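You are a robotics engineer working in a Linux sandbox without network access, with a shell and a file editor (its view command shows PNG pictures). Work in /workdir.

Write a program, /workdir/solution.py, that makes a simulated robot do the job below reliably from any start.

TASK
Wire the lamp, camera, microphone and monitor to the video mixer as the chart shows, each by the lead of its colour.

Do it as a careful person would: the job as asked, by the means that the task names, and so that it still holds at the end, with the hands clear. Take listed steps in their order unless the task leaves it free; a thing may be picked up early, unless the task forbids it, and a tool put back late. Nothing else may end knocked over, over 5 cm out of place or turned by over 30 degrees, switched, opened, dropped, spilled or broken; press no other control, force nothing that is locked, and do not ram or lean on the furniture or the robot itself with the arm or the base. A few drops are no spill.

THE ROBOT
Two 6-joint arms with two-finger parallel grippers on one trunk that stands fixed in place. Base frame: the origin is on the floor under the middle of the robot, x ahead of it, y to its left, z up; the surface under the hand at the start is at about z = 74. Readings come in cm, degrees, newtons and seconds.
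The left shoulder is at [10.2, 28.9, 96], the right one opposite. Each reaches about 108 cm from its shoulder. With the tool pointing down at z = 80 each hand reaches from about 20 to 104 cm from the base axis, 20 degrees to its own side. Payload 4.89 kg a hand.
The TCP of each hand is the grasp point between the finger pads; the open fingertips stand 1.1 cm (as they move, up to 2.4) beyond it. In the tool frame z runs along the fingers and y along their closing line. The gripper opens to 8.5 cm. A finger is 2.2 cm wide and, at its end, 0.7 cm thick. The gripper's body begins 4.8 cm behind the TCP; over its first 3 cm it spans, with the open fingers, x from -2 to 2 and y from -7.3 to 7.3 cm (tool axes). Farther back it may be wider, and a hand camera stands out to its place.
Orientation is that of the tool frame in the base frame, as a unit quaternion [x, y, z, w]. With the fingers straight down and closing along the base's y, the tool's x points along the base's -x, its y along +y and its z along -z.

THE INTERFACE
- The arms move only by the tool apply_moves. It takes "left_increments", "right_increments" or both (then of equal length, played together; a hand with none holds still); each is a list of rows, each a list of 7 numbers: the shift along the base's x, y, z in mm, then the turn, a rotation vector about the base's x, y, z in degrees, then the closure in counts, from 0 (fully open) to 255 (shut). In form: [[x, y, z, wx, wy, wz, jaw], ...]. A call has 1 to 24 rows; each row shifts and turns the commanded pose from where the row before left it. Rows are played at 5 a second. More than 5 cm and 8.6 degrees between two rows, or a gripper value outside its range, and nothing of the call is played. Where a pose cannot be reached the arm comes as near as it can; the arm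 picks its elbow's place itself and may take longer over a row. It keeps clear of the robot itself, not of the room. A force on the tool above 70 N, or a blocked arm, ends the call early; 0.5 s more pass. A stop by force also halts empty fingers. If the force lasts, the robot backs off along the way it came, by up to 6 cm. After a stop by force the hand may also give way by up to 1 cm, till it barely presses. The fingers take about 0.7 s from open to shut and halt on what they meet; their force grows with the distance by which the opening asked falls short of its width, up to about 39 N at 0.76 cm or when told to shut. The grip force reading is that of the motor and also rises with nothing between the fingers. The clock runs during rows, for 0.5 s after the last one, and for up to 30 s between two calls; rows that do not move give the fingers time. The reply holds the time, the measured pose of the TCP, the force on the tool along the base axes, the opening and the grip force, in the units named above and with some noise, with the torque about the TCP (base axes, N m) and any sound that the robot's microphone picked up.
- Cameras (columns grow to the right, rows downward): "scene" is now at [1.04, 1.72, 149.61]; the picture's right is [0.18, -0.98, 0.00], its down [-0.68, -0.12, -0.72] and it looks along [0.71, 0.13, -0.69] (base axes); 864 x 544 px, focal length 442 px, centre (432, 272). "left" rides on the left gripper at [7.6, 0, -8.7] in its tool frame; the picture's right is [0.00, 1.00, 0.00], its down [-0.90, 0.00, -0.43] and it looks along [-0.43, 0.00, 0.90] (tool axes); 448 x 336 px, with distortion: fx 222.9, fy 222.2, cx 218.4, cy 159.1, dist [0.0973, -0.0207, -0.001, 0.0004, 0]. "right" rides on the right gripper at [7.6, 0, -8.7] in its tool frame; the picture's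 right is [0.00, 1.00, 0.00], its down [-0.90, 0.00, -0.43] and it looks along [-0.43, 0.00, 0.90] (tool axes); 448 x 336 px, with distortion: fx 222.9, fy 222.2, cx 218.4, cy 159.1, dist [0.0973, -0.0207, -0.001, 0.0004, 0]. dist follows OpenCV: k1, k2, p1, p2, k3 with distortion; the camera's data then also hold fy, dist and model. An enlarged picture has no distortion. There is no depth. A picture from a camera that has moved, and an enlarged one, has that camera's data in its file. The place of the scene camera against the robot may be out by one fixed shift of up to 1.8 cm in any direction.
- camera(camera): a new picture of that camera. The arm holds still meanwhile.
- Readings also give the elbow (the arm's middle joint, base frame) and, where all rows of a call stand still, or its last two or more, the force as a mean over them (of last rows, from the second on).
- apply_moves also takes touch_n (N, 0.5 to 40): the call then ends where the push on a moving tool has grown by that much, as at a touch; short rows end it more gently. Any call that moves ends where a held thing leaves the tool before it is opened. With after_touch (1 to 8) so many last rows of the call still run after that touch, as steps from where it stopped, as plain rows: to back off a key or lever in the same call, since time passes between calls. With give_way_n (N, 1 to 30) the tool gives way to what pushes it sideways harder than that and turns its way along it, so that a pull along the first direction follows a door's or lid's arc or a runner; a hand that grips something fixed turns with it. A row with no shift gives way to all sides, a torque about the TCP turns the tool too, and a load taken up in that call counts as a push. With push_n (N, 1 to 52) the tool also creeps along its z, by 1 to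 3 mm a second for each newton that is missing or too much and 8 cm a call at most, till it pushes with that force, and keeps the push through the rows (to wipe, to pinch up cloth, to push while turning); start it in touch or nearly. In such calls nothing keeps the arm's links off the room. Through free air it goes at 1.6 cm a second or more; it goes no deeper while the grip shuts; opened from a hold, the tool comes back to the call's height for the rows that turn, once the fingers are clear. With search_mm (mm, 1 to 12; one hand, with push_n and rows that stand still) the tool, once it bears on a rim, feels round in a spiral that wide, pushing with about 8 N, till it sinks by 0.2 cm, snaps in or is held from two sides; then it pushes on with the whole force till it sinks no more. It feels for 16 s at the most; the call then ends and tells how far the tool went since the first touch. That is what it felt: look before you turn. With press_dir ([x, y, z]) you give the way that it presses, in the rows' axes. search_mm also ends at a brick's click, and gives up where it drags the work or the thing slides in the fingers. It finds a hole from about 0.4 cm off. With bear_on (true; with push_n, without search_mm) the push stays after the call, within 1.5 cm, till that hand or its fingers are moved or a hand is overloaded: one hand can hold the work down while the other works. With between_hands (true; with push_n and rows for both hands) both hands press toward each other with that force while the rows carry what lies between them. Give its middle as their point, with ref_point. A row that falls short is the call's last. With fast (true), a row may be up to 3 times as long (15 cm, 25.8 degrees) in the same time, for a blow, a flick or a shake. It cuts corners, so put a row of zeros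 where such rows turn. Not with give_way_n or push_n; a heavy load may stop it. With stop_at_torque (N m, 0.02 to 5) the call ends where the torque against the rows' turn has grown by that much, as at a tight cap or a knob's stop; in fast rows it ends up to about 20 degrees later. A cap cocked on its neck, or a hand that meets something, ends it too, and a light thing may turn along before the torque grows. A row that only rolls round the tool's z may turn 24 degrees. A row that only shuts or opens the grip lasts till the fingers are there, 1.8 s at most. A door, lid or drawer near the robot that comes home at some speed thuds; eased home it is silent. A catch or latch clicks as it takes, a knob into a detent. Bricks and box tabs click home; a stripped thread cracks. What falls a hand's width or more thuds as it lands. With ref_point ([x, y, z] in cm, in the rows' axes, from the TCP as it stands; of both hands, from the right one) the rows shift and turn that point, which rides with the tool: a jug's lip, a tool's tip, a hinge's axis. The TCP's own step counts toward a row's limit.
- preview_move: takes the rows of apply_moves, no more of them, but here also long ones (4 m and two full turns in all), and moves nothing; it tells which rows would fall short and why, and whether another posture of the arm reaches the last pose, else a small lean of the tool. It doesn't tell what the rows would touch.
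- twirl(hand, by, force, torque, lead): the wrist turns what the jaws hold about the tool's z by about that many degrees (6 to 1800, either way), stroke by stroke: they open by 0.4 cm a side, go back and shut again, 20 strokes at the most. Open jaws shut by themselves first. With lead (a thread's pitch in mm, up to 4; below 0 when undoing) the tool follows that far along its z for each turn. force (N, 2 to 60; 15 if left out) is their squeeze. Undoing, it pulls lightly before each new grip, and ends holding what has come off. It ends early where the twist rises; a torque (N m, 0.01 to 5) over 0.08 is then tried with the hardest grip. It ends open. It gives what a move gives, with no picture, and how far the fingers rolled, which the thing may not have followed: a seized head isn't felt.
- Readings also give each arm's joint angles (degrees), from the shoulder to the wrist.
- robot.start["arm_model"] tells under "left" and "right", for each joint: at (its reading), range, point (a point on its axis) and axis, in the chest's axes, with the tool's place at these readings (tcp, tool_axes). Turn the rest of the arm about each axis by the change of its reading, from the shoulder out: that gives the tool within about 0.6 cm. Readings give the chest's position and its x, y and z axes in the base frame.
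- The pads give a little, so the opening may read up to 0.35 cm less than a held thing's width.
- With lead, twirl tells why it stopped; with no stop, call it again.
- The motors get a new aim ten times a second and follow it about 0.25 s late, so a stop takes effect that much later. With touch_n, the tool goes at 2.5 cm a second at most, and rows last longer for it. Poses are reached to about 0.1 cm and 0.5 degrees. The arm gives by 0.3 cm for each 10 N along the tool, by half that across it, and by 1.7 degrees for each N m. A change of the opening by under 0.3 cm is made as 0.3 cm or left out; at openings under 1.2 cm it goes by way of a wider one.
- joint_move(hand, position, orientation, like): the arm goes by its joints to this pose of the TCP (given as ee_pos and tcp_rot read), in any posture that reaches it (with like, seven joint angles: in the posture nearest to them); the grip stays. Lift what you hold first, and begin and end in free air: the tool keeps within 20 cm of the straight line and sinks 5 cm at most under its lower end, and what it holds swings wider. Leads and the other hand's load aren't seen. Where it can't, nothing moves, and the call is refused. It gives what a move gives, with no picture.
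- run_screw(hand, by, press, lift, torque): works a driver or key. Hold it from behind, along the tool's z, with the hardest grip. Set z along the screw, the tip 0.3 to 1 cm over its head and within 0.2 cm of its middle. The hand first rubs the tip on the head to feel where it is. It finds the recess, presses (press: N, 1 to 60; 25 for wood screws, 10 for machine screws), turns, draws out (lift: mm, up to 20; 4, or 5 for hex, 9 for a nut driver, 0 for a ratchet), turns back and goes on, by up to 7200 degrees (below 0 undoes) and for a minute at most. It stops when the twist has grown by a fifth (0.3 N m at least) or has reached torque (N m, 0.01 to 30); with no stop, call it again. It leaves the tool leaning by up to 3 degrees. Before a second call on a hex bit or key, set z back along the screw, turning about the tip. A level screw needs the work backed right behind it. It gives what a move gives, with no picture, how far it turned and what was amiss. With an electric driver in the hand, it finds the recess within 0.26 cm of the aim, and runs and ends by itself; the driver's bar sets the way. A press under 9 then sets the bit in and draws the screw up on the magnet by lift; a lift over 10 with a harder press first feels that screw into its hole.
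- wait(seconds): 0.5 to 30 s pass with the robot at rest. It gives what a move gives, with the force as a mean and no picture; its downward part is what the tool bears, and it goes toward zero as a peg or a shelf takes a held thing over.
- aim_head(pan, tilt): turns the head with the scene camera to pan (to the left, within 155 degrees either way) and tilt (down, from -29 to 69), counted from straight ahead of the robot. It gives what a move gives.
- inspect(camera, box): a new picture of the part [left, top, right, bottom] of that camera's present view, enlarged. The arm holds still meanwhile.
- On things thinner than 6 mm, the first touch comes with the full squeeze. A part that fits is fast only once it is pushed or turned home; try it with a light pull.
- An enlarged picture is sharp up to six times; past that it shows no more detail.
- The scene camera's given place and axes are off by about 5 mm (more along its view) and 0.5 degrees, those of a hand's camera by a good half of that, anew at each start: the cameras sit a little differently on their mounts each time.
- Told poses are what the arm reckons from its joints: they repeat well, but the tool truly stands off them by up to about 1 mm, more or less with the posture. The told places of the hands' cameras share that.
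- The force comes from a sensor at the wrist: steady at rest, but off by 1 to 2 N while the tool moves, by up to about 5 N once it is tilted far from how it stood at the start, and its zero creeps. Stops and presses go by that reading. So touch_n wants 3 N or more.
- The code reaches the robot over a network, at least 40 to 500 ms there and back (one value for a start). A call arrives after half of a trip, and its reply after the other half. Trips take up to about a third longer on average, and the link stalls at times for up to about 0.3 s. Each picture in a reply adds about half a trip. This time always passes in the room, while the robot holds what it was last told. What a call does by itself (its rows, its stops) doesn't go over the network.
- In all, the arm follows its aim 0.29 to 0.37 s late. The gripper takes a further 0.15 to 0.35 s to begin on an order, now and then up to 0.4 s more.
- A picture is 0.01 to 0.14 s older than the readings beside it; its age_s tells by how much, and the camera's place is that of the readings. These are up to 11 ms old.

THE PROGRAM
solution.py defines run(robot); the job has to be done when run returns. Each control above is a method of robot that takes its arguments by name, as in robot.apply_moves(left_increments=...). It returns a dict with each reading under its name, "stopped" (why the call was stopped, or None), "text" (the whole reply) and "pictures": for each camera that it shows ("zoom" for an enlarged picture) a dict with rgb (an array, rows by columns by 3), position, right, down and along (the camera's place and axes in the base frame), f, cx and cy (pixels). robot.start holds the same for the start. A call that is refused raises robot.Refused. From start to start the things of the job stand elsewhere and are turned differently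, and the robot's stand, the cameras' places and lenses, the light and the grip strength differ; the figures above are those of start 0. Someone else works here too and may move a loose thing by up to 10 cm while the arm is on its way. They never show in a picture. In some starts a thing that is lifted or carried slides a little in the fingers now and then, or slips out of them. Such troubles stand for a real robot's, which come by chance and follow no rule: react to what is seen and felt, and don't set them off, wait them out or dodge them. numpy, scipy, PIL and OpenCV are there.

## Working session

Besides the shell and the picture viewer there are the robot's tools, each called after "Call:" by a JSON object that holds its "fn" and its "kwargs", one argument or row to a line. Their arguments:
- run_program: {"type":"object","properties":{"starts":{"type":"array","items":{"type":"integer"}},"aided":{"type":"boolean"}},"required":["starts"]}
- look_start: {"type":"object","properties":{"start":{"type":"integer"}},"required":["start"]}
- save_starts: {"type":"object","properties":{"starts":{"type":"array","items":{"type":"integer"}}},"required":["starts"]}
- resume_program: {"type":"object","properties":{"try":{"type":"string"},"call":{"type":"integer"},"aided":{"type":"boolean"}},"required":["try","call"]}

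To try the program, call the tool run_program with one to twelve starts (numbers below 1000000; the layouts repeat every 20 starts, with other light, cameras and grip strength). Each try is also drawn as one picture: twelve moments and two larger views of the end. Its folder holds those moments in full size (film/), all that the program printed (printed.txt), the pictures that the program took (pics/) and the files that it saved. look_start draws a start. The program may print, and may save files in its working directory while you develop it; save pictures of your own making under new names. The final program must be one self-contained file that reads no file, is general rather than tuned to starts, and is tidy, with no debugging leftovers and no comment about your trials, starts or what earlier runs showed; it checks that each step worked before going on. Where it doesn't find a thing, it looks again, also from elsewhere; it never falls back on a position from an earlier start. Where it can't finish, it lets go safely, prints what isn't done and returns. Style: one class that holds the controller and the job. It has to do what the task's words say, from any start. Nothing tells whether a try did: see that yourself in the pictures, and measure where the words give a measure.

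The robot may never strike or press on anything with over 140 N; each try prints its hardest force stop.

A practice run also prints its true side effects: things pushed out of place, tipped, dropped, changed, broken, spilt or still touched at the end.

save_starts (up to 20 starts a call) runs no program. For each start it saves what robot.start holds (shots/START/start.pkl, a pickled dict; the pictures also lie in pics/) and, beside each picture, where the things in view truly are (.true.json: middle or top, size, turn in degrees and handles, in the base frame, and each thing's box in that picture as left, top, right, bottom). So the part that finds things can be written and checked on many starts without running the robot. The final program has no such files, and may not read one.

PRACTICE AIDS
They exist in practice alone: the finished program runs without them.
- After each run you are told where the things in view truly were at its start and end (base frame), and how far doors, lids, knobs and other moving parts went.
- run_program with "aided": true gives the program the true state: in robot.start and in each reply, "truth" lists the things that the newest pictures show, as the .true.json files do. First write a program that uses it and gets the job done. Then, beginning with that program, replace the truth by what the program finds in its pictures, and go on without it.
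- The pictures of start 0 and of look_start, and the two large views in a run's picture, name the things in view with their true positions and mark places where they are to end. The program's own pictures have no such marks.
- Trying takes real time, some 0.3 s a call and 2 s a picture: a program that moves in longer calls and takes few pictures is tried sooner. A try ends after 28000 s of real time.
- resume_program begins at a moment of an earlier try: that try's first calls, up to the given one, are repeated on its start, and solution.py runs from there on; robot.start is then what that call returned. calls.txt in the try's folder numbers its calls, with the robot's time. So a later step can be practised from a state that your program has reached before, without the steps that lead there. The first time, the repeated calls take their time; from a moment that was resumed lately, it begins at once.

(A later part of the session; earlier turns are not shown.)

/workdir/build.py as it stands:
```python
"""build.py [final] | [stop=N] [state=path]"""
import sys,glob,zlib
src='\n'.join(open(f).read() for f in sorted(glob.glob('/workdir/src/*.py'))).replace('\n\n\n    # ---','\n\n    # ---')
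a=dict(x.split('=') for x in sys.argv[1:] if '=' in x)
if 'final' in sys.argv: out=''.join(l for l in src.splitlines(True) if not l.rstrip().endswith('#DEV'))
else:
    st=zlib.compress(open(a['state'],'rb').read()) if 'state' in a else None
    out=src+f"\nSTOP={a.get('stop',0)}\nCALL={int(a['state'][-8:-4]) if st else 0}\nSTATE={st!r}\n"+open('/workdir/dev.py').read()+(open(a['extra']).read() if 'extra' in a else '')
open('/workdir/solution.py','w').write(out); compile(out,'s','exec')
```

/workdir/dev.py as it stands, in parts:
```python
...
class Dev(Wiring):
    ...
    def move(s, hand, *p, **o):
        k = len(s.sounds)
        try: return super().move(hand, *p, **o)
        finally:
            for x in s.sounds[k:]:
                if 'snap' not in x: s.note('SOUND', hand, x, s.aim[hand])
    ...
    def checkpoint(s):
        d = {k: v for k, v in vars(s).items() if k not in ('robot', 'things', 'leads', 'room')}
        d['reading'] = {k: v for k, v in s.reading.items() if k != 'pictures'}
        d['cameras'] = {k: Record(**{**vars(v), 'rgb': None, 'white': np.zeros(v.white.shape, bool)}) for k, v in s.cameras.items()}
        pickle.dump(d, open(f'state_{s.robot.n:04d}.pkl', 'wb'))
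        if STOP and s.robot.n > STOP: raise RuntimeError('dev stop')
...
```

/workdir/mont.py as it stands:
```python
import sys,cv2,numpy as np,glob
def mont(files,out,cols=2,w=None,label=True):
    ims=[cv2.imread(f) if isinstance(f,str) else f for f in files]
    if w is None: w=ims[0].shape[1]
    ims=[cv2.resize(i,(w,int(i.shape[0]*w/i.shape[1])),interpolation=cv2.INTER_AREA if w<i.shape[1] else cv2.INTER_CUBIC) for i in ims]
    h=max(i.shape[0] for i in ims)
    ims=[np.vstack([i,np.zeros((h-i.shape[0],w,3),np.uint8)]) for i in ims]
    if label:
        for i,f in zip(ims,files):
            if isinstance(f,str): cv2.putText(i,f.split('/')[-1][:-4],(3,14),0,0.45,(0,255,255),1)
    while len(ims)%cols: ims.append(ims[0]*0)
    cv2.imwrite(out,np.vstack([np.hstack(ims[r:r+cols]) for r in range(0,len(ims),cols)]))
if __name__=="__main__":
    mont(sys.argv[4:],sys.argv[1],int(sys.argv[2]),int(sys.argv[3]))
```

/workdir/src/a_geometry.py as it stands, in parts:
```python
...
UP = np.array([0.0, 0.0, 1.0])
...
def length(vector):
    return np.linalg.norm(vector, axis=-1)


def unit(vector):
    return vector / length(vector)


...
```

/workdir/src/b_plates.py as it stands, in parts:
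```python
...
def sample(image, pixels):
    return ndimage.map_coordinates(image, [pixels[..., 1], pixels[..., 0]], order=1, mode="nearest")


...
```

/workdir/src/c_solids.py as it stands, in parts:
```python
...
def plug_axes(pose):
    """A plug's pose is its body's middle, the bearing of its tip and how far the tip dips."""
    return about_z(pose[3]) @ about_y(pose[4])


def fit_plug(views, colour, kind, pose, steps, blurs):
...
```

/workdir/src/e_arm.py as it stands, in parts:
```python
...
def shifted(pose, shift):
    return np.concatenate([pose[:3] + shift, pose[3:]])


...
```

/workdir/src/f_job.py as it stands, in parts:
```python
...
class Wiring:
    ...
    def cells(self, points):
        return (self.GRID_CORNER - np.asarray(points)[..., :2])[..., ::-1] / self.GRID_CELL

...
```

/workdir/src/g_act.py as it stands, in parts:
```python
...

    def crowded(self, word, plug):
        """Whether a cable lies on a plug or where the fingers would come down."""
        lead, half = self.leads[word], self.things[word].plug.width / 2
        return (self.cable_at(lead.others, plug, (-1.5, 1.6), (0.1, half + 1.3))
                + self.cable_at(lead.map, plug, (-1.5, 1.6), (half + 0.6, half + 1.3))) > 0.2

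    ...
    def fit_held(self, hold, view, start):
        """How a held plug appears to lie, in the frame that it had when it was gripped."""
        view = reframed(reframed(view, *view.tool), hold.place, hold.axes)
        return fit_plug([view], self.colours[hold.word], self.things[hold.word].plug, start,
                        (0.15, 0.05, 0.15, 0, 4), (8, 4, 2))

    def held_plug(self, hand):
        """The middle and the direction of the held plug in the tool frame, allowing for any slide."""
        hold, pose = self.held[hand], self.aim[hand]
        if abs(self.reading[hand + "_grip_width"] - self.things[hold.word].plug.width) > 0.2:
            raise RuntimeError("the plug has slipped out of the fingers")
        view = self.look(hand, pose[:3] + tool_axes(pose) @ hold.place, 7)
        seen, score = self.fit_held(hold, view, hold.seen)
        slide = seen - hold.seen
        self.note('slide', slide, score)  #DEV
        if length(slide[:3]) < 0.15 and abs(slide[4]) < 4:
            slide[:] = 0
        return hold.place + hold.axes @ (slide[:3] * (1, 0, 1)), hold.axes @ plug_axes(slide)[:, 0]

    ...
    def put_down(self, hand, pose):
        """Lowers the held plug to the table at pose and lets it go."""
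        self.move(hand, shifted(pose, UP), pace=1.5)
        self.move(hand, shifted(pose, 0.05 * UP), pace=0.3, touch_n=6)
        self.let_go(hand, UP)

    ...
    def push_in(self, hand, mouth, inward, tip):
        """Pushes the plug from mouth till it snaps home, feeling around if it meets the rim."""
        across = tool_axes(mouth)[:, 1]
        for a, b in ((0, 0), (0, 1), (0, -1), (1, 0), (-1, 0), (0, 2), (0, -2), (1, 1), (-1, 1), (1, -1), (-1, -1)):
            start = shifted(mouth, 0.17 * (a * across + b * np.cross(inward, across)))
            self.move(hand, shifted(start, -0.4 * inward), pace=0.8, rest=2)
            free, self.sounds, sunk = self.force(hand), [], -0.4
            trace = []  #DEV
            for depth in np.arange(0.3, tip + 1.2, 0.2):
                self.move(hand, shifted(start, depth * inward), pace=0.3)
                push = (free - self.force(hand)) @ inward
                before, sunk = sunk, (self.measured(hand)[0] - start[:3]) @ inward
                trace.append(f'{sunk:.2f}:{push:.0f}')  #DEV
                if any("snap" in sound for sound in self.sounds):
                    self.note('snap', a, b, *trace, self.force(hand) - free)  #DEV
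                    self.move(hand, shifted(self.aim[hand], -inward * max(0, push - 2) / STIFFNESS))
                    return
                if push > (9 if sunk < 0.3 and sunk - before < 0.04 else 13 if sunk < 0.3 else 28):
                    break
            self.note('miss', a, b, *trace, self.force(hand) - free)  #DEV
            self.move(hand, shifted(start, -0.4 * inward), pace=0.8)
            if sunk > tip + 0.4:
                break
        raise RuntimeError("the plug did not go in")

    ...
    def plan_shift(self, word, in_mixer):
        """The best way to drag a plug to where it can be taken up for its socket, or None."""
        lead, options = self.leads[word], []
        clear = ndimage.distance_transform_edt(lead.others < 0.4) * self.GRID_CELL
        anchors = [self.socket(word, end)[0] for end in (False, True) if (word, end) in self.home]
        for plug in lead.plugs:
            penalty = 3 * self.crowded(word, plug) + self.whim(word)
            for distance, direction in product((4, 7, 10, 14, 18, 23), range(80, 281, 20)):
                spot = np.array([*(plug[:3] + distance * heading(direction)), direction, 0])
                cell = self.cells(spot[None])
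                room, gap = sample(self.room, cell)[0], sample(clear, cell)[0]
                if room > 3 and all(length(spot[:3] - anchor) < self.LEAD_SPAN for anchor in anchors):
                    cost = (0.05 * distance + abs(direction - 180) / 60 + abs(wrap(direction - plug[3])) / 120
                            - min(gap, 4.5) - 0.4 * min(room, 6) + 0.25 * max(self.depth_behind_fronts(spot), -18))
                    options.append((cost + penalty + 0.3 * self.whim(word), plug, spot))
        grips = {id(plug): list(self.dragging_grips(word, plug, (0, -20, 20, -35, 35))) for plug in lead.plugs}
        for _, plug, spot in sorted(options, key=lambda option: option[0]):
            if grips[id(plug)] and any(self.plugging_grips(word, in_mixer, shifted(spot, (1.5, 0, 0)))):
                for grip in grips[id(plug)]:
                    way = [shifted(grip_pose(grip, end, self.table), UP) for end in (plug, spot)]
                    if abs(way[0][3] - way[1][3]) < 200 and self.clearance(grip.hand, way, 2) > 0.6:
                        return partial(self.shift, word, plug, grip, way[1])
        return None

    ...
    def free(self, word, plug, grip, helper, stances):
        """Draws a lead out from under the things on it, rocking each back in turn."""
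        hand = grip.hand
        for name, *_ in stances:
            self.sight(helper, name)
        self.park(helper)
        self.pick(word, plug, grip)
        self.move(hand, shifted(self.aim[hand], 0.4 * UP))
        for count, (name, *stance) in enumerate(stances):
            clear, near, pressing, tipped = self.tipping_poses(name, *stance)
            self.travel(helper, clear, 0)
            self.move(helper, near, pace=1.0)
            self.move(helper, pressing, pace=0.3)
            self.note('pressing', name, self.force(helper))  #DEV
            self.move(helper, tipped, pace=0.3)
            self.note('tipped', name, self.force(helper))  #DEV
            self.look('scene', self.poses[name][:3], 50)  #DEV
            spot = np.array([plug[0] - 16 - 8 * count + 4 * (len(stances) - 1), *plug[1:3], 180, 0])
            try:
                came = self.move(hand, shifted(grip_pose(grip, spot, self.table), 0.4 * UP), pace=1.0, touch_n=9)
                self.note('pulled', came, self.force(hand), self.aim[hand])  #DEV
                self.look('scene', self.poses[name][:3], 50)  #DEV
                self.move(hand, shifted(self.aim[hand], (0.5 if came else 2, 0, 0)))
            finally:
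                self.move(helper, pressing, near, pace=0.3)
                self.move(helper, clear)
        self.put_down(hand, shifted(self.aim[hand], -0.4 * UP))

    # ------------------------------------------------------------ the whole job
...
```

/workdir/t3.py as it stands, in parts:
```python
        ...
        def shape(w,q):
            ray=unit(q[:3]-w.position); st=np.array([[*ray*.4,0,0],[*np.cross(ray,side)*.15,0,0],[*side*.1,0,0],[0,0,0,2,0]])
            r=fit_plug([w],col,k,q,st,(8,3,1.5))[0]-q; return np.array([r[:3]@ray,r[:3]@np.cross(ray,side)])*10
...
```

```bash
cd /workdir; d=$(ls -d runs/* | tail -1); echo $d; grep -v " lead \|weak" $d/log.txt | cut -c1-200 | tail -n +8
```

```text
runs/016_start210
grep: runs/016_start210/log.txt: No such file or directory
```

```bash
cd /workdir; sed -i "s/('robot', 'things', 'leads', 'room')/('robot', 'things', 'leads', 'room', 'get_bearings')/" dev.py; python build.py state=runs/015_start210/state_0169.pkl stop=330
```

```text
(no output)
```

Call:
{"fn": "resume_program", "kwargs": {
  "try": "015_start210",
  "call": 169
}}

```text
start 210: the program ran to its end; ended at 536 s after 167 calls; force stops 0; side effects: none; picture: runs/017_start210/film.png
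truly, at the start (base frame, cm): red lead middle [70.4, 47.1, 74.3]; red plug middle [58.1, 46.4, 74.6], turned -52.0 degrees; red plug middle [66.6, 35.4, 74.6], turned -52.0 degrees; blue lead middle [70.8, 8.4, 74.3]; blue plug middle [65.3, 19.5, 74.6], turned -119.0 degrees; blue plug middle [58.5, 7.2, 74.6], turned -119.0 degrees; yellow lead middle [68.8, -0.3, 74.4]; yellow plug middle [62.6, -11.3, 74.6], turned -63.0 degrees; yellow plug middle [56.3, 1.2, 74.6], turned -63.0 degrees; green lead middle [70.6, -22.3, 74.3]; green plug middle [64.2, -32.8, 74.6], turned -66.0 degrees; green plug middle [58.5, -20.0, 74.6], turned -66.0 degrees; field monitor middle [81.5, -24.0, 83.0], turned -90.0 degrees; desk microphone middle [81.5, -12.0, 84.0], turned -90.0 degrees; video camera middle [80.1, 24.0, 82.0], turned -90.0 degrees; video mixer middle [82.6, 5.4, 76.4], turned -85.0 degrees
truly, at the end (base frame, cm): red lead middle [72.6, 24.7, 78.8]; red plug middle [79.1, 13.1, 80.4], turned -84.0 degrees; red plug middle [77.1, 36.8, 77.0], turned 106.0 degrees; blue lead middle [66.4, 20.6, 75.1]; blue plug middle [54.1, 19.5, 74.6], turned -74.0 degrees; blue plug middle [72.5, 23.9, 77.0], turned 90.0 degrees; yellow lead middle [69.4, 3.6, 75.4]; yellow plug middle [74.7, -12.0, 77.0], turned 90.0 degrees; yellow plug middle [60.5, 18.3, 74.7], turned -111.0 degrees; green lead middle [70.9, -20.6, 74.9]; green plug middle [74.4, -24.0, 77.0], turned 89.0 degrees; green plug middle [58.5, -20.0, 74.6], turned -66.0 degrees; video mixer middle [82.6, 5.4, 76.4], turned -85.0 degrees; video camera middle [80.1, 24.0, 82.0], turned -90.0 degrees; desk microphone middle [81.5, -12.0, 84.0], turned -90.0 degrees; wiring chart middle [105.2, -2.3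, 87.3], turned -100.0 degrees
truly, parts that move: brown carton right bottom flap turns from 90 (shut) to 0 (open) degrees: -0 at the start, -0 to -0 on the way, -0 at the end
LAMP lead: the plug did not go in
Stopped: dev stop
Not plugged in: CAMERA lead at the mixer, MIC lead at the mixer, MONITOR lead at the mixer
```

```bash
cd /workdir; d=$(ls -d runs/* | tail -1); echo $d; grep -v " lead \|weak" $d/log.txt | cut -c1-200 | tail -n +8
```

```text
runs/017_start210
197 t344 STEP connect LAMP True [57.58 46.78 74.64 247.67 0] <left True 34 0.15>
199 t350 sight MIXER [79.74 5.16 78.84 5.33] [-0.08 0.05 0 -0.04] 0.80
201 t355 pick LAMP <left True 34 0.15> [57.61 46.6 74.64 247.56 0] [0.03 -0.18 0 -0.11 0] 0.54
204 t359 held 1.23 [-0.01 -0.02 0 0 0] 0.36 [-0.25 0 2.64] [0.06 -0.02 -0.68 0 1.52] 0.44 [-0.3 2.5 1.6]
207 t366 slide [0.02 0.01 -0.41 0 4.91] 0.45
208 t366 socket LAMP True [0.16 0.01 0] 0.86
213 t372 miss 0 0 0.15:0 0.18:4 0.19:8 0.22:11 [-1.6 0.7 11.2]
219 t380 miss 0 1 0.14:0 0.16:4 0.18:8 0.19:9 [-0.8 0.6 9.3]
225 t387 miss 0 -1 0.13:1 0.15:4 0.16:6 0.18:10 [-1.2 0.6 9.7]
231 t394 miss 1 0 0.10:1 0.15:4 0.17:6 0.19:10 [-0.6 0.6 10.1]
237 t401 miss -1 0 0.12:0 0.17:4 0.18:6 0.20:9 [-1 0.3 9.3]
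243 t408 miss 0 2 0.10:1 0.17:4 0.18:7 0.18:11 [-3.5 1.1 10.6]
249 t415 miss 0 -2 0.05:0 0.15:2 0.17:6 0.19:10 [-0.8 0.2 9.8]
255 t422 miss 1 1 0.10:0 0.17:3 0.18:6 0.20:10 [-0.4 1.6 9.8]
261 t429 miss -1 1 0.04:0 0.16:3 0.18:7 0.20:10 [-0.2 0.3 10]
267 t436 miss 1 -1 0.03:1 0.18:4 0.20:7 0.22:11 [-0.6 0.8 11.2]
273 t444 miss -1 -1 0.07:0 0.16:3 0.18:7 0.20:10 [-0.9 0.2 9.8]
274 t445 TROUBLE the plug did not go in
282 t461 STEP connect LAMP True [56.76 45.95 74.64 223.43 0] <left True 34 0.15>
284 t468 sight MIXER [79.78 5.16 78.84 5.32] [0.04 -0 0 -0.01] 0.83
286 t472 pick LAMP <left True 34 0.15> [56.73 45.73 74.64 223.71 0] [-0.03 -0.22 0 0.28 0] 0.56
289 t477 held 1.19 [0.01 0.01 0 0 0] 0.38 [-0.42 -0 2.51] [0.06 0 -0.53 0 0.66] 0.49 [0.7 2.4 1]
292 t484 slide [0.03 -0 -0.23 0 1.93] 0.54
293 t484 socket LAMP True [0.12 0.01 0] 0.85
298 t490 miss 0 0 0.04:2 0.05:5 0.06:9 0.07:12 [-0.8 1.1 12.3]
304 t498 miss 0 1 0.03:-0 0.06:3 0.07:7 0.08:11 [-1.1 0.8 10.8]
310 t505 miss 0 -1 0.07:1 0.09:4 0.11:8 0.11:12 [-1 0.5 12.1]
316 t512 miss 1 0 0.04:0 0.06:4 0.07:8 0.08:12 [-0.7 1.5 12.5]
322 t519 miss -1 0 0.04:1 0.05:4 0.06:8 0.07:12 [-0.4 0.5 11.8]
333 t531 snap 0 2 0.06:0 0.17:2 0.24:4 0.35:6 0.47:7 0.52:9 0.61:12 0.66:14 1.03:12 [-0.6 1.8 11.9]
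```

```bash
cd /workdir; d=runs/017_start210; ls $d/pics/*zoom.png | tr '\n' ' ' | sed "s#$d/pics/##g"; f=($(ls $d/pics/*zoom.png)); python mont.py my/a.png 4 448 ${f[4]} ${f[5]} ${f[6]} ${f[10]} ${f[11]} ${f[12]} ${f[13]} ${f[19]}
```

```text
203_zoom.png 204_zoom.png 206_zoom.png 210_zoom.png 213_zoom.png 216_zoom.png 217_zoom.png 230_zoom.png 231_zoom.png 234_zoom.png 236_zoom.png 239_zoom.png 242_zoom.png 243_zoom.png 321_zoom.png 322_zoom.png 324_zoom.png 326_zoom.png 329_zoom.png 333_zoom.png 334_zoom.png 
```

View /workdir/my/a.png

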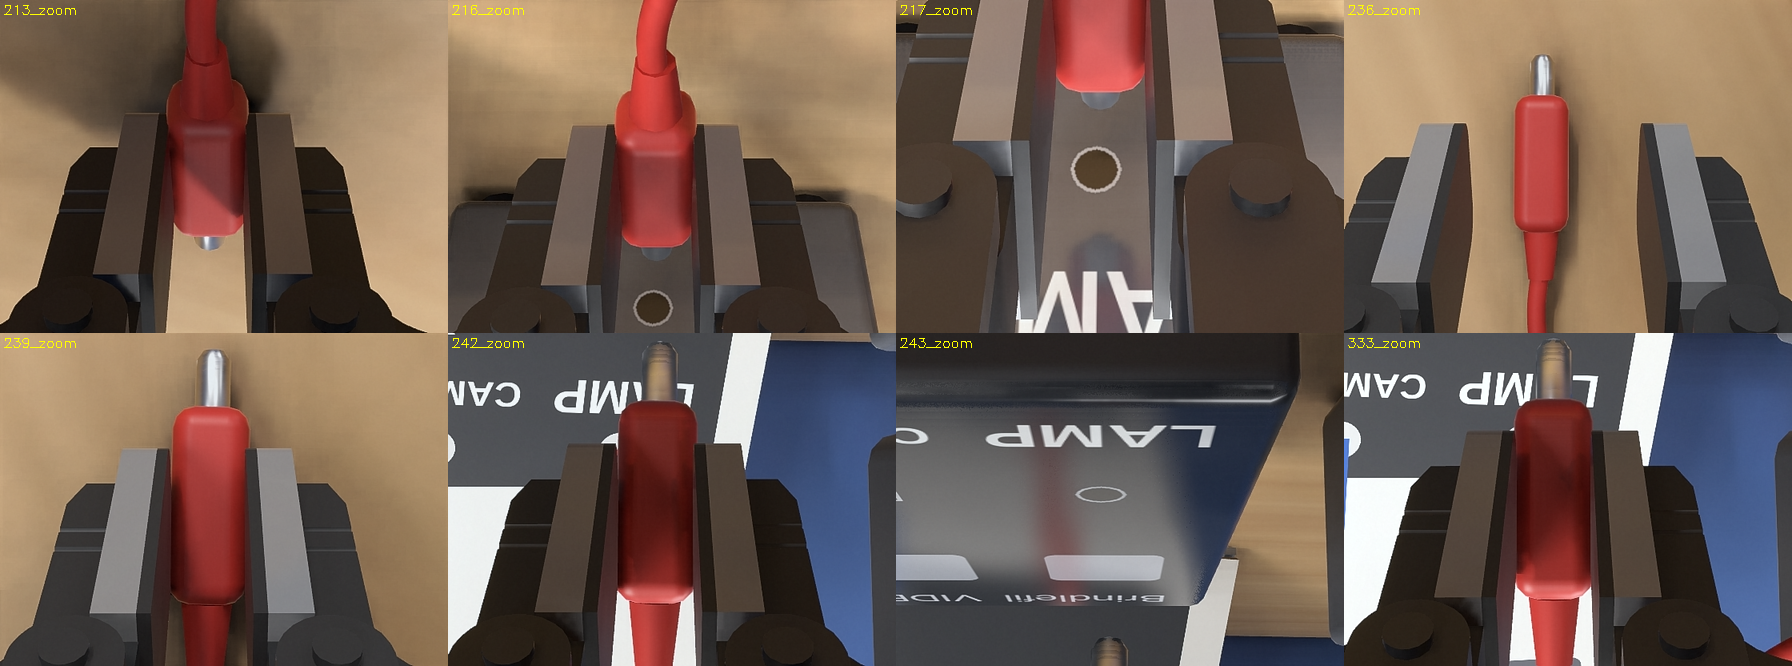

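```bash
cd /workdir; python - <<'E'
s=open('src/g_act.py').read()
s=s.replace('''        return fit_plug([view], self.colours[hold.word], self.things[hold.word].plug, start,
                        (0.15, 0.05, 0.15, 0, 4), (8, 4, 2))''','''        across = unit(np.cross(view.position, (0, 1, 0)))
        return fit_plug([view], self.colours[hold.word], self.things[hold.word].plug, start,
                        [[*0.2 * across, 0, 0]], (12, 5, 2))''')
s=s.replace('''        if length(slide[:3]) < 0.15 and abs(slide[4]) < 4:
            slide[:] = 0
        return hold.place + hold.axes @ (slide[:3] * (1, 0, 1)), hold.axes @ plug_axes(slide)[:, 0]''','''        if length(slide) > 0.5 or score < 0.6 * hold.score:
            raise RuntimeError("the plug has slid in the fingers")
        return hold.place + hold.axes @ slide[:3], hold.axes[:, 0]''')
s=s.replace("((0, 0), (0, 1), (0, -1), (1, 0), (-1, 0), (0, 2), (0, -2), (1, 1), (-1, 1), (1, -1), (-1, -1))","((0, 0), (0, 1), (0, -1), (0, 2), (0, -2), (0.8, 0), (-0.8, 0), (0, 3), (0, -3))").replace("0.17 * (a","0.2 * (a")
s=s.replace("np.arange(0.3, tip + 1.2, 0.2)","np.arange(0.5, tip + 1.5, 0.22)")
s=s.replace('''            self.move(hand, shifted(start, -0.4 * inward), pace=0.8)
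            if sunk''','''            self.move(hand, shifted(start, -0.4 * inward), pace=0.8)
            if sunk''')
s=s.replace('''                self.move(hand, shifted(self.aim[hand], (0.5 if came else 2, 0, 0)))
''','''                self.move(hand, shifted(self.aim[hand], (0.5 if came else 2, 0, 0)))
''')
s=s.replace('''        self.put_down(hand, shifted(self.aim[hand], -0.4 * UP))
''','''        back = next(b for b in range(13) if b == 12 or self.room_at(self.aim[hand][:3] + (b, 0, 0)) > 4)
        self.put_down(hand, shifted(self.aim[hand], (back, 0, -0.4)))
''')
s=s.replace('''                cell = self.cells(spot[None])
                room, gap = sample(self.room, cell)[0], sample(clear, cell)[0]''','''                room, gap = self.room_at(spot), sample(clear, self.cells(spot[None]))[0]''')
s=s.replace('''    def crowded(''','''    def room_at(self, place):
        return sample(self.room, self.cells(place[None]))[0]

    def crowded(''')
open('src/g_act.py','w').write(s)
E
cat > lg.sh <<'E'
#!/bin/bash
# lg.sh [pattern] : logs of the newest run batch
n=$(ls -d /workdir/runs/* | tail -1 | sed 's#.*/\([0-9]*\)_.*#\1#'); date
for d in /workdir/runs/${n}_*; do echo "== ${d##*/}"; grep -E "${1:-STEP|TROUBLE|snap|miss|SOUND|track|seated|pulled|tipped}" $d/log.txt | cut -c1-${2:-170}; done
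E
chmod +x lg.sh; ls runs/017_start210/state*; tail -1 runs/017_start210/calls.txt; python build.py state=$(ls runs/017_start210/state* | tail -1) stop=500
```

```text
runs/017_start210/state_0169.pkl
runs/017_start210/state_0194.pkl
runs/017_start210/state_0279.pkl
runs/017_start210/state_0336.pkl
336 536.2 s apply_moves
```

Call:
{"fn": "resume_program", "kwargs": {
  "try": "017_start210",
  "call": 336
}}

```text
start 210: the program ran to its end; ended at 671 s after 85 calls; force stops 0; side effects: none; picture: runs/018_start210/film.png
truly, at the start (base frame, cm): red lead middle [70.4, 47.1, 74.3]; red plug middle [58.1, 46.4, 74.6], turned -52.0 degrees; red plug middle [66.6, 35.4, 74.6], turned -52.0 degrees; blue lead middle [70.8, 8.4, 74.3]; blue plug middle [65.3, 19.5, 74.6], turned -119.0 degrees; blue plug middle [58.5, 7.2, 74.6], turned -119.0 degrees; yellow lead middle [68.8, -0.3, 74.4]; yellow plug middle [62.6, -11.3, 74.6], turned -63.0 degrees; yellow plug middle [56.3, 1.2, 74.6], turned -63.0 degrees; green lead middle [70.6, -22.3, 74.3]; green plug middle [64.2, -32.8, 74.6], turned -66.0 degrees; green plug middle [58.5, -20.0, 74.6], turned -66.0 degrees; field monitor middle [81.5, -24.0, 83.0], turned -90.0 degrees; desk microphone middle [81.5, -12.0, 84.0], turned -90.0 degrees; video camera middle [80.1, 24.0, 82.0], turned -90.0 degrees; video mixer middle [82.6, 5.4, 76.4], turned -85.0 degrees
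truly, at the end (base frame, cm): red lead middle [72.5, 24.7, 78.7]; red plug middle [79.0, 13.1, 80.3], turned -84.0 degrees; red plug middle [77.1, 36.8, 77.0], turned 106.0 degrees; blue lead middle [73.9, 14.0, 78.7]; blue plug middle [79.3, 9.1, 80.4], turned -84.0 degrees; blue plug middle [72.5, 23.8, 77.0], turned 94.0 degrees; yellow lead middle [74.2, 0.1, 78.7]; yellow plug middle [74.7, -12.0, 77.0], turned 89.0 degrees; yellow plug middle [80.1, 1.2, 80.1], turned -82.0 degrees; green lead middle [77.0, -15.8, 79.9]; green plug middle [74.4, -23.9, 77.0], turned 88.0 degrees; green plug middle [80.5, -2.8, 80.4], turned -86.0 degrees; brown carton right bottom flap middle [61.5, 81.5, 74.6], turned to -0.0 degrees (shut 90.0, open 0.0)
truly, parts that move: brown carton right bottom flap turns from 90 (shut) to 0 (open) degrees: -0 at the start, -0 to -0 on the way, -0 at the end
All four leads are plugged in.
```

```bash
cd /workdir; ./lg.sh 'STEP|TROU|snap|miss|SOUND|track|seat|slide|socket|held'
```

```text
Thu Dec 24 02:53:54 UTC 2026
== 018_start210
339 t541 STEP connect MONITOR True [58.25 -20.05 74.64 204.13 0] <right True 34 0.15>
346 t557 held 2.13 [0.02 0.01 0 0 0] 0.40 [-0.41 -0 2.45] [0 0 -0 0 0] 0.40 [-0.7 -2.2 3.5]
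348 t561 slide [-0.01 0 0 0 0] 0.36
349 t561 socket MONITOR True [-0.2 0.02 0] 0.85
352 t566 miss 0 0 0.02:9 0.03:13 [-1.4 -1 13.1]
360 t576 snap 0 1 0.26:6 0.33:9 0.43:9 0.50:12 0.58:15 0.97:12 [-0.8 -0.3 12]
366 t585 STEP connect CAMERA True [54 19.58 74.64 196.42 0] <left True 34 0.15>
373 t600 held 2.06 [-0 -0 0 0 0] 0.39 [-0.39 0 2.62] [0 0 -0 0 0] 0.39 [1.1 2.1 1.4]
375 t604 slide [-0.02 0 0 0 0] 0.32
376 t604 socket CAMERA True [0.16 0.01 0] 0.90
384 t614 snap 0 0 0.10:3 0.26:4 0.34:7 0.49:10 0.56:12 0.62:16 0.99:12 [0.5 0.2 11.8]
390 t624 seated? LAMP True 0.70
390 t624 STEP connect MIC True [66.23 19.02 74.64 153.56 0] <left True 28 0.15>
397 t637 held 1.19 [0 -0 0 0 0] 0.32 [-0.34 -0 2.58] [-0 0 0 0 0] 0.32 [0.7 0.7 1.1]
399 t641 slide [-0.04 0 0 0 0] 0.28
400 t641 socket MIC True [0.24 0.02 0] 0.88
404 t647 miss 0 0 0.01:4 0.02:7 0.03:11 [-3.1 0.6 10.8]
415 t660 snap 0 1 0.12:3 0.31:3 0.44:5 0.75:4 0.84:7 0.91:10 0.99:12 1.07:16 1.44:12 [-0.2 1 12.1]
```

```bash
cd /workdir; ls runs/018_start210/film; python -c "
import cv2
im=cv2.imread('runs/018_start210/film.png');print(im.shape);cv2.imwrite('my/a.png',im[int(im.shape[0]*.58):])"
```

```text
00_295s.png
01_313s.png
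02_350s.png
03_369s.png
04_411s.png
05_433s.png
06_483s.png
07_509s.png
08_565s.png
09_595s.png
10_663s.png
11_671s.png
(1000, 1280, 3)
```

View /workdir/my/a.png

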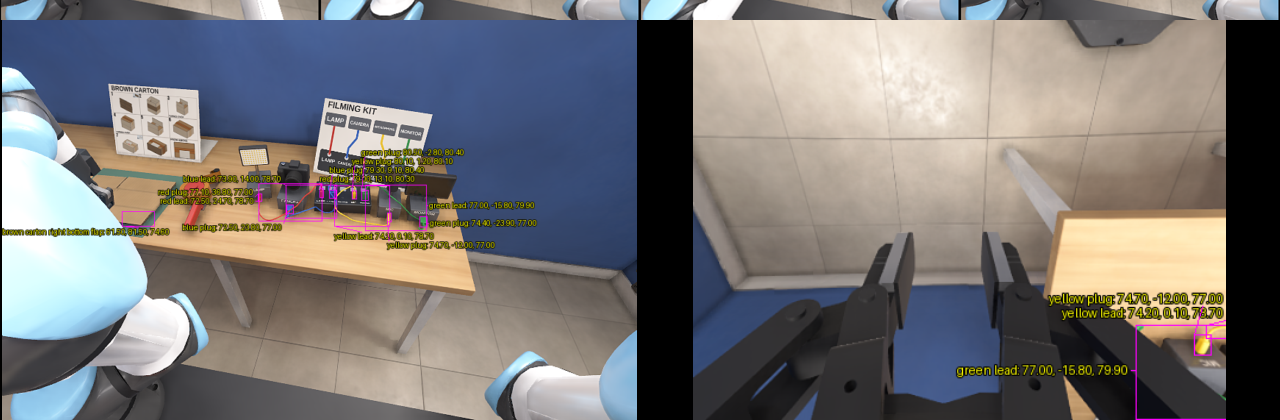

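```bash
cd /workdir; python build.py stop=650
```

```text
(no output)
```

Call:
{"fn": "run_program", "kwargs": {
  "starts": [300,301,302,303,307,309]
}}

```text
start 300: the program ran to its end; ended at 918 s after 431 calls; force stops 0; side effects: none; picture: runs/019_start300/film.png
truly, at the start (base frame, cm): red lead middle [85.6, 35.9, 74.4]; red plug middle [79.4, 46.6, 74.6], turned -107.0 degrees; red plug middle [72.9, 31.3, 74.6], turned -104.0 degrees; blue lead middle [85.8, 35.5, 74.3]; blue plug middle [73.9, 39.4, 74.6], turned -77.0 degrees; blue plug middle [78.1, 25.4, 74.6], turned -69.0 degrees; yellow lead middle [82.7, 13.1, 74.3]; yellow plug middle [72.9, 5.3, 74.6], turned -85.0 degrees; yellow plug middle [71.7, 19.2, 74.6], turned -85.0 degrees; green lead middle [78.7, -7.6, 74.3]; green plug middle [68.1, -13.9, 74.6], turned -94.0 degrees; green plug middle [69.0, 0.1, 74.6], turned -94.0 degrees
truly, at the end (base frame, cm): red lead middle [85.3, 24.5, 76.9]; red plug middle [92.1, 18.3, 80.3], turned -96.0 degrees; red plug middle [73.4, 29.7, 74.7], turned -125.0 degrees; blue lead middle [76.9, 30.7, 74.7]; blue plug middle [69.4, 36.8, 74.9], turned -170.0 degrees; blue plug middle [87.3, 23.1, 77.0], turned 133.0 degrees; yellow lead middle [79.5, 8.2, 75.2]; yellow plug middle [84.7, -7.2, 77.0], turned 91.0 degrees; yellow plug middle [71.3, 19.8, 75.0], turned -156.0 degrees; green lead middle [82.2, -8.2, 78.8]; green plug middle [90.3, 2.4, 80.4], turned -97.0 degrees; green plug middle [84.4, -19.0, 77.0], turned 90.0 degrees
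CAMERA lead: the plug did not go in
CAMERA lead: the plug did not go in
CAMERA lead: the plug did not go in
CAMERA lead: the blue plug is not where it was seen
MIC lead: the plug has slid in the fingers
MIC lead: the plug has slid in the fingers
MIC lead: the plug has slid in the fingers
MIC lead: the plug has slid in the fingers
Not plugged in: LAMP lead at the device, CAMERA lead at the device, CAMERA lead at the mixer, MIC lead at the mixer

start 301: the program ran to its end; ended at 81 s after 38 calls; force stops 0; side effects: none; picture: runs/019_start301/film.png
truly, at the start (base frame, cm): red lead middle [70.3, 39.9, 74.3]; red plug middle [58.9, 44.9, 74.6], turned -79.0 degrees; red plug middle [61.5, 31.2, 74.6], turned -79.0 degrees; blue lead middle [76.2, 13.5, 74.3]; blue plug middle [67.3, 22.2, 74.6], turned -100.0 degrees; blue plug middle [64.9, 8.4, 74.6], turned -100.0 degrees; yellow lead middle [70.5, -12.4, 74.3]; yellow plug middle [64.0, -23.1, 74.6], turned -66.0 degrees; yellow plug middle [58.1, -10.4, 74.6], turned -66.0 degrees; green lead middle [66.8, -27.4, 74.3]; green plug middle [57.2, -35.1, 74.6], turned -86.0 degrees; green plug middle [56.1, -21.2, 74.6], turned -85.0 degrees; video camera middle [81.8, 23.3, 82.1], turned -91.0 degrees; video lamp middle [83.8, 37.1, 84.2], turned -80.0 degrees; video mixer middle [83.8, 5.0, 76.4], turned -91.0 degrees; desk microphone middle [84.0, -11.9, 84.0], turned -90.0 degrees
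truly, at the end (base frame, cm): red lead middle [70.3, 39.9, 74.3]; red plug middle [58.9, 44.9, 74.6], turned -79.0 degrees; red plug middle [61.5, 31.2, 74.6], turned -79.0 degrees; blue lead middle [76.2, 13.5, 74.3]; blue plug middle [67.3, 22.2, 74.6], turned -100.0 degrees; blue plug middle [64.9, 8.2, 74.6], turned -99.0 degrees; yellow lead middle [70.5, -12.4, 74.3]; yellow plug middle [58.1, -10.4, 74.6], turned -66.0 degrees; video camera middle [81.8, 23.3, 82.1], turned -91.0 degrees; video mixer middle [83.8, 5.0, 76.4], turned -91.0 degrees; video lamp middle [83.8, 37.1, 84.2], turned -80.0 degrees; desk microphone middle [84.0, -11.9, 84.0], turned -90.0 degrees; wiring chart middle [106.1, -4.3, 87.3], turned -93.0 degrees; field monitor middle [86.3, -26.5, 83.0], turned -104.0 degrees
CAMERA lead: the left hand did not get there: None
Stopped: the right hand did not get there: None
Not plugged in: LAMP lead at the device, LAMP lead at the mixer, CAMERA lead at the device, CAMERA lead at the mixer, MIC lead at the device, MIC lead at the mixer, MONITOR lead at the device, MONITOR lead at the mixer

start 302: the program ran to its end; ended at 572 s after 327 calls; force stops 0; side effects: none; picture: runs/019_start302/film.png
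truly, at the start (base frame, cm): red lead middle [75.5, 28.0, 74.4]; red plug middle [70.3, 34.2, 74.6], turned -119.0 degrees; red plug middle [63.5, 21.9, 74.6], turned -119.0 degrees; blue lead middle [71.7, 21.1, 74.3]; blue plug middle [62.3, 29.1, 74.6], turned -96.0 degrees; blue plug middle [60.9, 15.2, 74.6], turned -96.0 degrees; yellow lead middle [78.8, 1.6, 74.3]; yellow plug middle [70.5, -3.2, 74.6], turned -89.0 degrees; yellow plug middle [70.2, 10.8, 74.6], turned -89.0 degrees; green lead middle [82.6, -19.3, 74.3]; green plug middle [74.8, -28.9, 74.6], turned -74.0 degrees; green plug middle [70.8, -15.5, 74.6], turned -74.0 degrees; video camera middle [87.0, 29.0, 82.0], turned -90.0 degrees; video lamp middle [89.7, 42.1, 84.2], turned -81.0 degrees; field monitor middle [86.4, -19.0, 83.1], turned -90.0 degrees; desk microphone middle [86.5, -7.0, 84.0], turned -90.0 degrees
truly, at the end (base frame, cm): red lead middle [81.5, 29.0, 78.7]; red plug middle [82.7, 41.0, 77.1], turned 98.0 degrees; red plug middle [84.9, 17.8, 80.4], turned -82.0 degrees; blue lead middle [72.7, 16.2, 74.8]; blue plug middle [79.4, 29.0, 77.0], turned 91.0 degrees; blue plug middle [60.7, 14.8, 74.6], turned -125.0 degrees; yellow lead middle [77.3, -6.5, 75.3]; yellow plug middle [70.4, -3.4, 74.6], turned -110.0 degrees; yellow plug middle [79.4, -8.3, 77.0], turned 98.0 degrees; green lead middle [63.6, -17.2, 74.6]; green plug middle [54.3, -8.9, 69.4], turned -45.0 degrees; green plug middle [80.6, -19.0, 76.9], turned 93.0 degrees; field monitor middle [87.7, -19.0, 83.0], turned -91.0 degrees; desk microphone middle [86.3, -7.4, 84.0], turned -83.0 degrees; video mixer middle [88.8, 10.3, 76.4], turned -83.0 degrees
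MONITOR lead: the plug did not go in
MONITOR lead: the right hand did not get there: None
MONITOR lead: the right hand did not get there: None
Stopped: the right hand did not get there: stopped in row 21 (right hand): the held thing left the tool; the commanded pose is now the measured one
Not plugged in: CAMERA lead at the mixer, MIC lead at the mixer, MONITOR lead at the mixer

start 303: the program ran to its end; ended at 723 s after 423 calls; force stops 0; side effects: none; picture: runs/019_start303/film.png
truly, at the start (base frame, cm): red lead middle [74.8, 39.3, 74.3]; red plug middle [65.5, 47.5, 74.6], turned -97.0 degrees; red plug middle [63.8, 33.6, 74.6], turned -97.0 degrees; blue lead middle [71.9, 13.8, 74.4]; blue plug middle [68.2, 19.6, 74.6], turned -122.0 degrees; blue plug middle [60.9, 7.7, 74.6], turned -122.0 degrees; yellow lead middle [69.1, -4.5, 74.3]; yellow plug middle [60.2, -13.4, 74.6], turned -79.0 degrees; yellow plug middle [57.5, 0.4, 74.6], turned -79.0 degrees; green lead middle [70.3, -20.0, 74.4]; green plug middle [59.9, -21.5, 74.6], turned -107.0 degrees; green plug middle [64.1, -8.2, 74.6], turned -107.0 degrees; field monitor middle [80.1, -24.4, 83.0], turned -92.0 degrees; desk microphone middle [81.5, -12.0, 84.0], turned -90.0 degrees; video camera middle [81.9, 24.0, 82.0], turned -92.0 degrees; video lamp middle [81.0, 38.4, 84.3], turned -81.0 degrees
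truly, at the end (base frame, cm): red lead middle [74.2, 27.5, 80.2]; red plug middle [79.4, 13.7, 80.3], turned -87.0 degrees; red plug middle [74.9, 36.9, 77.0], turned 106.0 degrees; blue lead middle [76.7, 15.8, 79.9]; blue plug middle [74.3, 24.3, 77.0], turned 89.0 degrees; blue plug middle [79.6, 9.6, 80.4], turned -87.0 degrees; yellow lead middle [68.5, -5.3, 74.4]; yellow plug middle [60.7, -13.3, 74.7], turned -51.0 degrees; yellow plug middle [59.1, 1.1, 74.8], turned -152.0 degrees; green lead middle [69.1, -14.6, 75.0]; green plug middle [73.1, -24.3, 77.0], turned 88.0 degrees; green plug middle [56.5, -4.6, 74.6], turned -91.0 degrees
truly, parts that move: brown carton right bottom flap turns from 90 (shut) to 0 (open) degrees: -0 at the start, -0 to -0 on the way, -0 at the end
MIC lead: the plug did not go in
MIC lead: the fingers closed to 0.0 cm on the yellow plug
MIC lead: the plug did not go in
MIC lead: the yellow plug is not where it was seen
MONITOR lead: the MIXER is not where it was seen
MONITOR lead: the MIXER is not where it was seen
MONITOR lead: the MIXER is not where it was seen
MONITOR lead: the MIXER is not where it was seen
Not plugged in: MIC lead at the device, MIC lead at the mixer, MONITOR lead at the mixer

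start 307: the program ran to its end; ended at 176 s after 90 calls; force stops 0; side effects: none; picture: runs/019_start307/film.png
truly, at the start (base frame, cm): red lead middle [72.8, 25.1, 74.4]; red plug middle [67.6, 36.2, 74.6], turned -119.0 degrees; red plug middle [60.3, 24.3, 74.6], turned -120.0 degrees; blue lead middle [74.4, 22.5, 74.3]; blue plug middle [64.6, 30.3, 74.6], turned -96.0 degrees; blue plug middle [63.8, 16.3, 74.6], turned -95.0 degrees; yellow lead middle [78.5, -7.9, 74.3]; yellow plug middle [68.3, -15.1, 74.6], turned -88.0 degrees; yellow plug middle [67.9, -1.1, 74.6], turned -89.0 degrees; green lead middle [64.9, -31.4, 74.3]; green plug middle [55.0, -38.7, 74.6], turned -88.0 degrees; green plug middle [54.5, -24.7, 74.6], turned -88.0 degrees; field monitor middle [81.5, -29.0, 83.0], turned -90.0 degrees; desk microphone middle [81.5, -17.0, 84.0], turned -90.0 degrees; video lamp middle [83.3, 32.7, 84.2], turned -75.0 degrees; video camera middle [86.0, 18.5, 82.0], turned -93.0 degrees
truly, at the end (base frame, cm): red lead middle [72.8, 25.1, 74.4]; red plug middle [67.6, 36.2, 74.6], turned -119.0 degrees; red plug middle [60.3, 24.3, 74.6], turned -120.0 degrees; blue lead middle [74.4, 22.5, 74.3]; blue plug middle [64.6, 30.3, 74.6], turned -96.0 degrees; blue plug middle [63.8, 16.3, 74.6], turned -95.0 degrees; yellow lead middle [65.6, -5.0, 74.3]; yellow plug middle [61.6, -17.6, 74.6], turned -50.0 degrees; yellow plug middle [51.3, -1.5, 74.6], turned -76.0 degrees; green lead middle [64.9, -31.4, 74.3]; green plug middle [55.0, -38.7, 74.6], turned -88.0 degrees; green plug middle [54.5, -24.7, 74.6], turned -88.0 degrees; desk microphone middle [81.5, -16.9, 84.0], turned -90.0 degrees; field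 monitor middle [81.5, -29.0, 83.0], turned -90.0 degrees; video mixer middle [78.1, 3.1, 76.4], turned -115.0 degrees; video camera middle [86.0, 18.5, 82.0], turned -93.0 degrees
truly, parts that move: brown carton right bottom flap turns from 90 (shut) to 0 (open) degrees: -0 at the start, -0 to -0 on the way, -0 at the end; brown carton back bottom flap turns from 90 (shut) to 0 (open) degrees: 0 at the start, 0 to 0 on the way, 0 at the end
MIC lead: the fingers closed to 0.0 cm on the yellow plug
MIC lead: the right hand did not get there: None
Stopped: the left hand did not get there: None
Not plugged in: LAMP lead at the device, LAMP lead at the mixer, CAMERA lead at the device, CAMERA lead at the mixer, MIC lead at the device, MIC lead at the mixer, MONITOR lead at the device, MONITOR lead at the mixer

start 309: the program ran to its end; ended at 793 s after 382 calls; force stops 0; side effects: none; picture: runs/019_start309/film.png
truly, at the start (base frame, cm): red lead middle [74.5, 33.7, 74.3]; red plug middle [70.4, 40.5, 74.6], turned -119.0 degrees; red plug middle [63.5, 28.2, 74.6], turned -119.0 degrees; blue lead middle [71.5, 15.6, 74.3]; blue plug middle [59.6, 19.5, 74.6], turned -61.0 degrees; blue plug middle [66.3, 7.3, 74.6], turned -61.0 degrees; yellow lead middle [69.2, -1.4, 74.3]; yellow plug middle [62.0, -11.6, 74.6], turned -68.0 degrees; yellow plug middle [56.8, 1.4, 74.6], turned -68.0 degrees; green lead middle [69.3, -27.4, 74.3]; green plug middle [59.4, -34.8, 74.6], turned -88.0 degrees; green plug middle [58.8, -20.8, 74.6], turned -88.0 degrees; field monitor middle [81.5, -24.0, 83.0], turned -90.0 degrees; video camera middle [80.8, 24.2, 82.0], turned -92.0 degrees; desk microphone middle [81.4, -11.3, 84.0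], turned -86.0 degrees; video lamp middle [84.7, 37.4, 84.2], turned -92.0 degrees
truly, at the end (base frame, cm): red lead middle [75.6, 28.0, 80.1]; red plug middle [79.7, 14.0, 80.3], turned -91.0 degrees; red plug middle [77.6, 37.4, 77.0], turned 94.0 degrees; blue lead middle [73.1, 15.8, 74.8]; blue plug middle [73.3, 24.6, 77.0], turned 87.0 degrees; blue plug middle [66.3, 7.3, 74.6], turned -64.0 degrees; yellow lead middle [76.2, -1.5, 78.9]; yellow plug middle [74.7, -11.7, 77.0], turned 94.0 degrees; yellow plug middle [79.8, 2.0, 80.7], turned -93.0 degrees; green lead middle [74.5, -10.2, 78.5]; green plug middle [79.7, -2.0, 80.4], turned -90.0 degrees; video mixer middle [82.6, 6.0, 76.4], turned -89.0 degrees; desk microphone middle [81.6, -11.2, 84.0], turned -86.0 degrees; video camera middle [80.8, 24.2, 82.0], turned -93.0 degrees; field monitor middle [81.5, -24.0, 83.0], turned -90.0 degrees; wiring chart middle [109.2, -4.5, 87.3], turned -90.0 degrees
truly, parts that move: brown carton right bottom flap turns from 90 (shut) to 0 (open) degrees: -0 at the start, -0 to -0 on the way, -0 at the end
MONITOR lead: the plug did not go in
MONITOR lead: the right hand did not get there: stopped in row 5 (right hand): the held thing left the tool; the commanded pose is now the measured one
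MIC lead: the right hand did not get there: None
Stopped: the right hand did not get there: stopped in row 5 (right hand): the held thing left the tool; the commanded pose is now the measured one
Not plugged in: CAMERA lead at the mixer, MIC lead at the mixer
```

```bash
cd /workdir; ./lg.sh 'STEP (free|shift)|TROU|SOUND|track|pulled|tipped' 150
```

```text
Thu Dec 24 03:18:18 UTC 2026
== 019_start300
24 t51 STEP free CAMERA [78.04 25.51 74.59 201.34 0] <right True -35 0.20> left ((CAMERA, -20, 12))
38 t90 tipped CAMERA [-10.7 0.2 9]
40 t98 pulled True [-1.3 1.6 -1.1] [60.67 25.51 77.19 0 35 0]
101 t227 TROUBLE the plug did not go in
111 t250 track CAMERA 0.26 [1.86 -0.1 0 6.1]
134 t300 TROUBLE the plug did not go in
143 t321 track CAMERA 0.24 [1.89 0.08 0 6.04]
165 t368 TROUBLE the plug did not go in
173 t386 track CAMERA 0.21 [1.78 0.26 0 5.06]
239 t515 STEP shift LAMP [76.65 35.97 74.59 148.68 0] <left True 0 0.55> [69.65 35.97 77.94 0 0 0]
252 t542 track CAMERA 0.29 [-2.08 1.07 0 -2.23]
252 t542 STEP shift LAMP [79.26 46.84 74.59 156.15 0] <left True 0 0.55> [66.1 42.05 77.94 20 0 0]
265 t572 track CAMERA 0.44 [-1.57 0.23 0 -0.91]
311 t656 track CAMERA 0.39 [0 0 0 0]
311 t656 STEP shift CAMERA [69.72 37.17 74.59 459.47 0] <left True 0 0.55> [67.72 40.63 77.94 -60 0 0]
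313 t664 TROUBLE the blue plug is not where it was seen
316 t669 track CAMERA 0.40 [0 0 0 0]
363 t758 track CAMERA 0.40 [0 0 0 0]
372 t780 TROUBLE the plug has slid in the fingers
380 t798 track CAMERA 0.40 [0 0 0 0]
389 t820 TROUBLE the plug has slid in the fingers
397 t836 track CAMERA 0.39 [0 0 0 0]
406 t860 TROUBLE the plug has slid in the fingers
414 t876 track CAMERA 0.39 [0 0 0 0]
423 t899 TROUBLE the plug has slid in the fingers
431 t916 track CAMERA 0.38 [0 0 0 0]
== 019_start301
24 t46 STEP free CAMERA [64.9 8.39 74.63 170.27 0] <right True -20 0.20> left ((MIXER, 0, 25), (CAMERA, 0, 25))
36 t78 TROUBLE the left hand did not get there: None
== 019_start302
24 t46 STEP free MONITOR [74.68 -28.94 74.54 196.52 0] <right True -20 0.20> left ((MONITOR, 0, 38))
38 t83 tipped MONITOR [-6.2 1.5 -1]
40 t90 pulled True [0.8 -0.9 -0.3] [57.86 -28.94 77.17 0 20 0]
139 t264 track MONITOR 0.67 [1.01 0.15 0 0]
242 t426 TROUBLE the plug did not go in
297 t513 TROUBLE the right hand did not get there: None
305 t528 track MIC 0.45 [-0.13 -1.05 0 8.41]
324 t563 TROUBLE the right hand did not get there: None
== 019_start303
24 t41 track MONITOR 0.47 [0.06 0.02 0 -5.73]
24 t41 STEP free LAMP [63.84 33.68 74.6 172.97 0] <right True -20 0.20> left ((LAMP, 0, 12))
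38 t72 tipped LAMP [-3.6 0.2 -0.8]
40 t80 pulled True [-0.5 -1.3 0.4] [47.02 33.68 77.23 0 20 0]
78 t143 TROUBLE the plug did not go in
88 t164 track MIC 0.48 [1.18 0.14 0 -3.01]
95 t183 TROUBLE the fingers closed to 0.0 cm on the yellow plug
126 t236 TROUBLE the plug did not go in
135 t255 track MIC 0.37 [2.47 -0.16 0 2.74]
139 t271 TROUBLE the yellow plug is not where it was seen
231 t414 track MONITOR 0.78 [0.53 -0.32 0 0]
256 t454 track LAMP 0.77 [0.77 -0.2 0 0]
256 t454 STEP shift LAMP [65.01 47.55 74.6 129.99 0] <left True 0 0.55> [58.01 47.55 77.95 0 0 0]
318 t546 STEP shift MONITOR [63.75 -4.92 74.6 177.08 0] <right True 0 0.55> [56.75 -4.92 77.95 0 0 0]
339 t585 TROUBLE the MIXER is not where it was seen
350 t607 TROUBLE the MIXER is not where it was seen
361 t629 TROUBLE the MIXER is not where it was seen
372 t649 TROUBLE the MIXER is not where it was seen
== 019_start307
24 t40 STEP free MIC [68.25 -1.16 74.58 181.19 0] <left True -20 0.20> right ((MIXER, 0, 12), (MIC, 0, 25))
39 t74 tipped MIXER [-13.7 -1.8 23.3]
41 t79 pulled False [0.9 -1 -1] [57.77 -1.16 77.21 0.23 20 0]
49 t91 tipped MIC [-4.4 1.1 1.3]
51 t96 pulled False [-0.6 -0.4 -0.7] [49.48 -1.16 77.21 0.04 20 0]
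63 t116 track MIXER 0.07 [-4.21 3.72 0 -24.75]
63 t116 STEP free MIC [61.87 -17.42 74.58 219.66 0] <right True -20 0.20> left ((MIXER, 0, 25))
70 t136 TROUBLE the fingers closed to 0.0 cm on the yellow plug
75 t143 STEP free MIC [61.87 -17.43 74.58 219.68 0] <left True -35 0.20> right ((MIXER, 0, 25))
85 t168 TROUBLE the right hand did not get there: None
== 019_start309
24 t50 track MIXER 0.53 [-0.1 -0.18 0 1.55]
131 t266 TROUBLE the plug did not go in
163 t337 STEP shift MONITOR [59.45 -20.57 74.56 475.46 0] <right True 0 0.55> [56.38 -18 77.91 -40 0 0]
169 t354 TROUBLE the right hand did not get there: stopped in row 5 (right hand): the held thing left the tool; the commanded pose is now the measured
174 t362 STEP shift MONITOR [59.48 -34.08 74.56 219.43 0] <right True 0 0.55> [55.48 -34.08 77.91 0 0 0]
210 t440 STEP shift LAMP [70.58 40.39 74.56 139.55 0] <left True 0 0.55> [60.58 40.39 77.91 0 0 0]
278 t567 track MIXER 0.53 [-0.11 -0.18 0 1.49]
278 t567 STEP shift MONITOR [54 -17.41 74.56 494.12 0] <right True 0 0.55> [52 -13.94 77.91 -60 0 0]
291 t595 STEP shift MONITOR [52.16 -13.72 74.56 474.88 0] <right True 0 0.55> [53.38 -6.82 77.91 -100 0 0]
304 t624 STEP shift MONITOR [53.75 -6.29 74.56 438.16 0] <right False 0 0.55> [54.44 -10.23 77.91 -80 0 0]
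317 t656 STEP shift MONITOR [54.5 -8.93 74.56 338.66 0] <right True 0 0.55> [55.71 -15.82 77.91 100 0 0]
379 t786 TROUBLE the right hand did not get there: None
```

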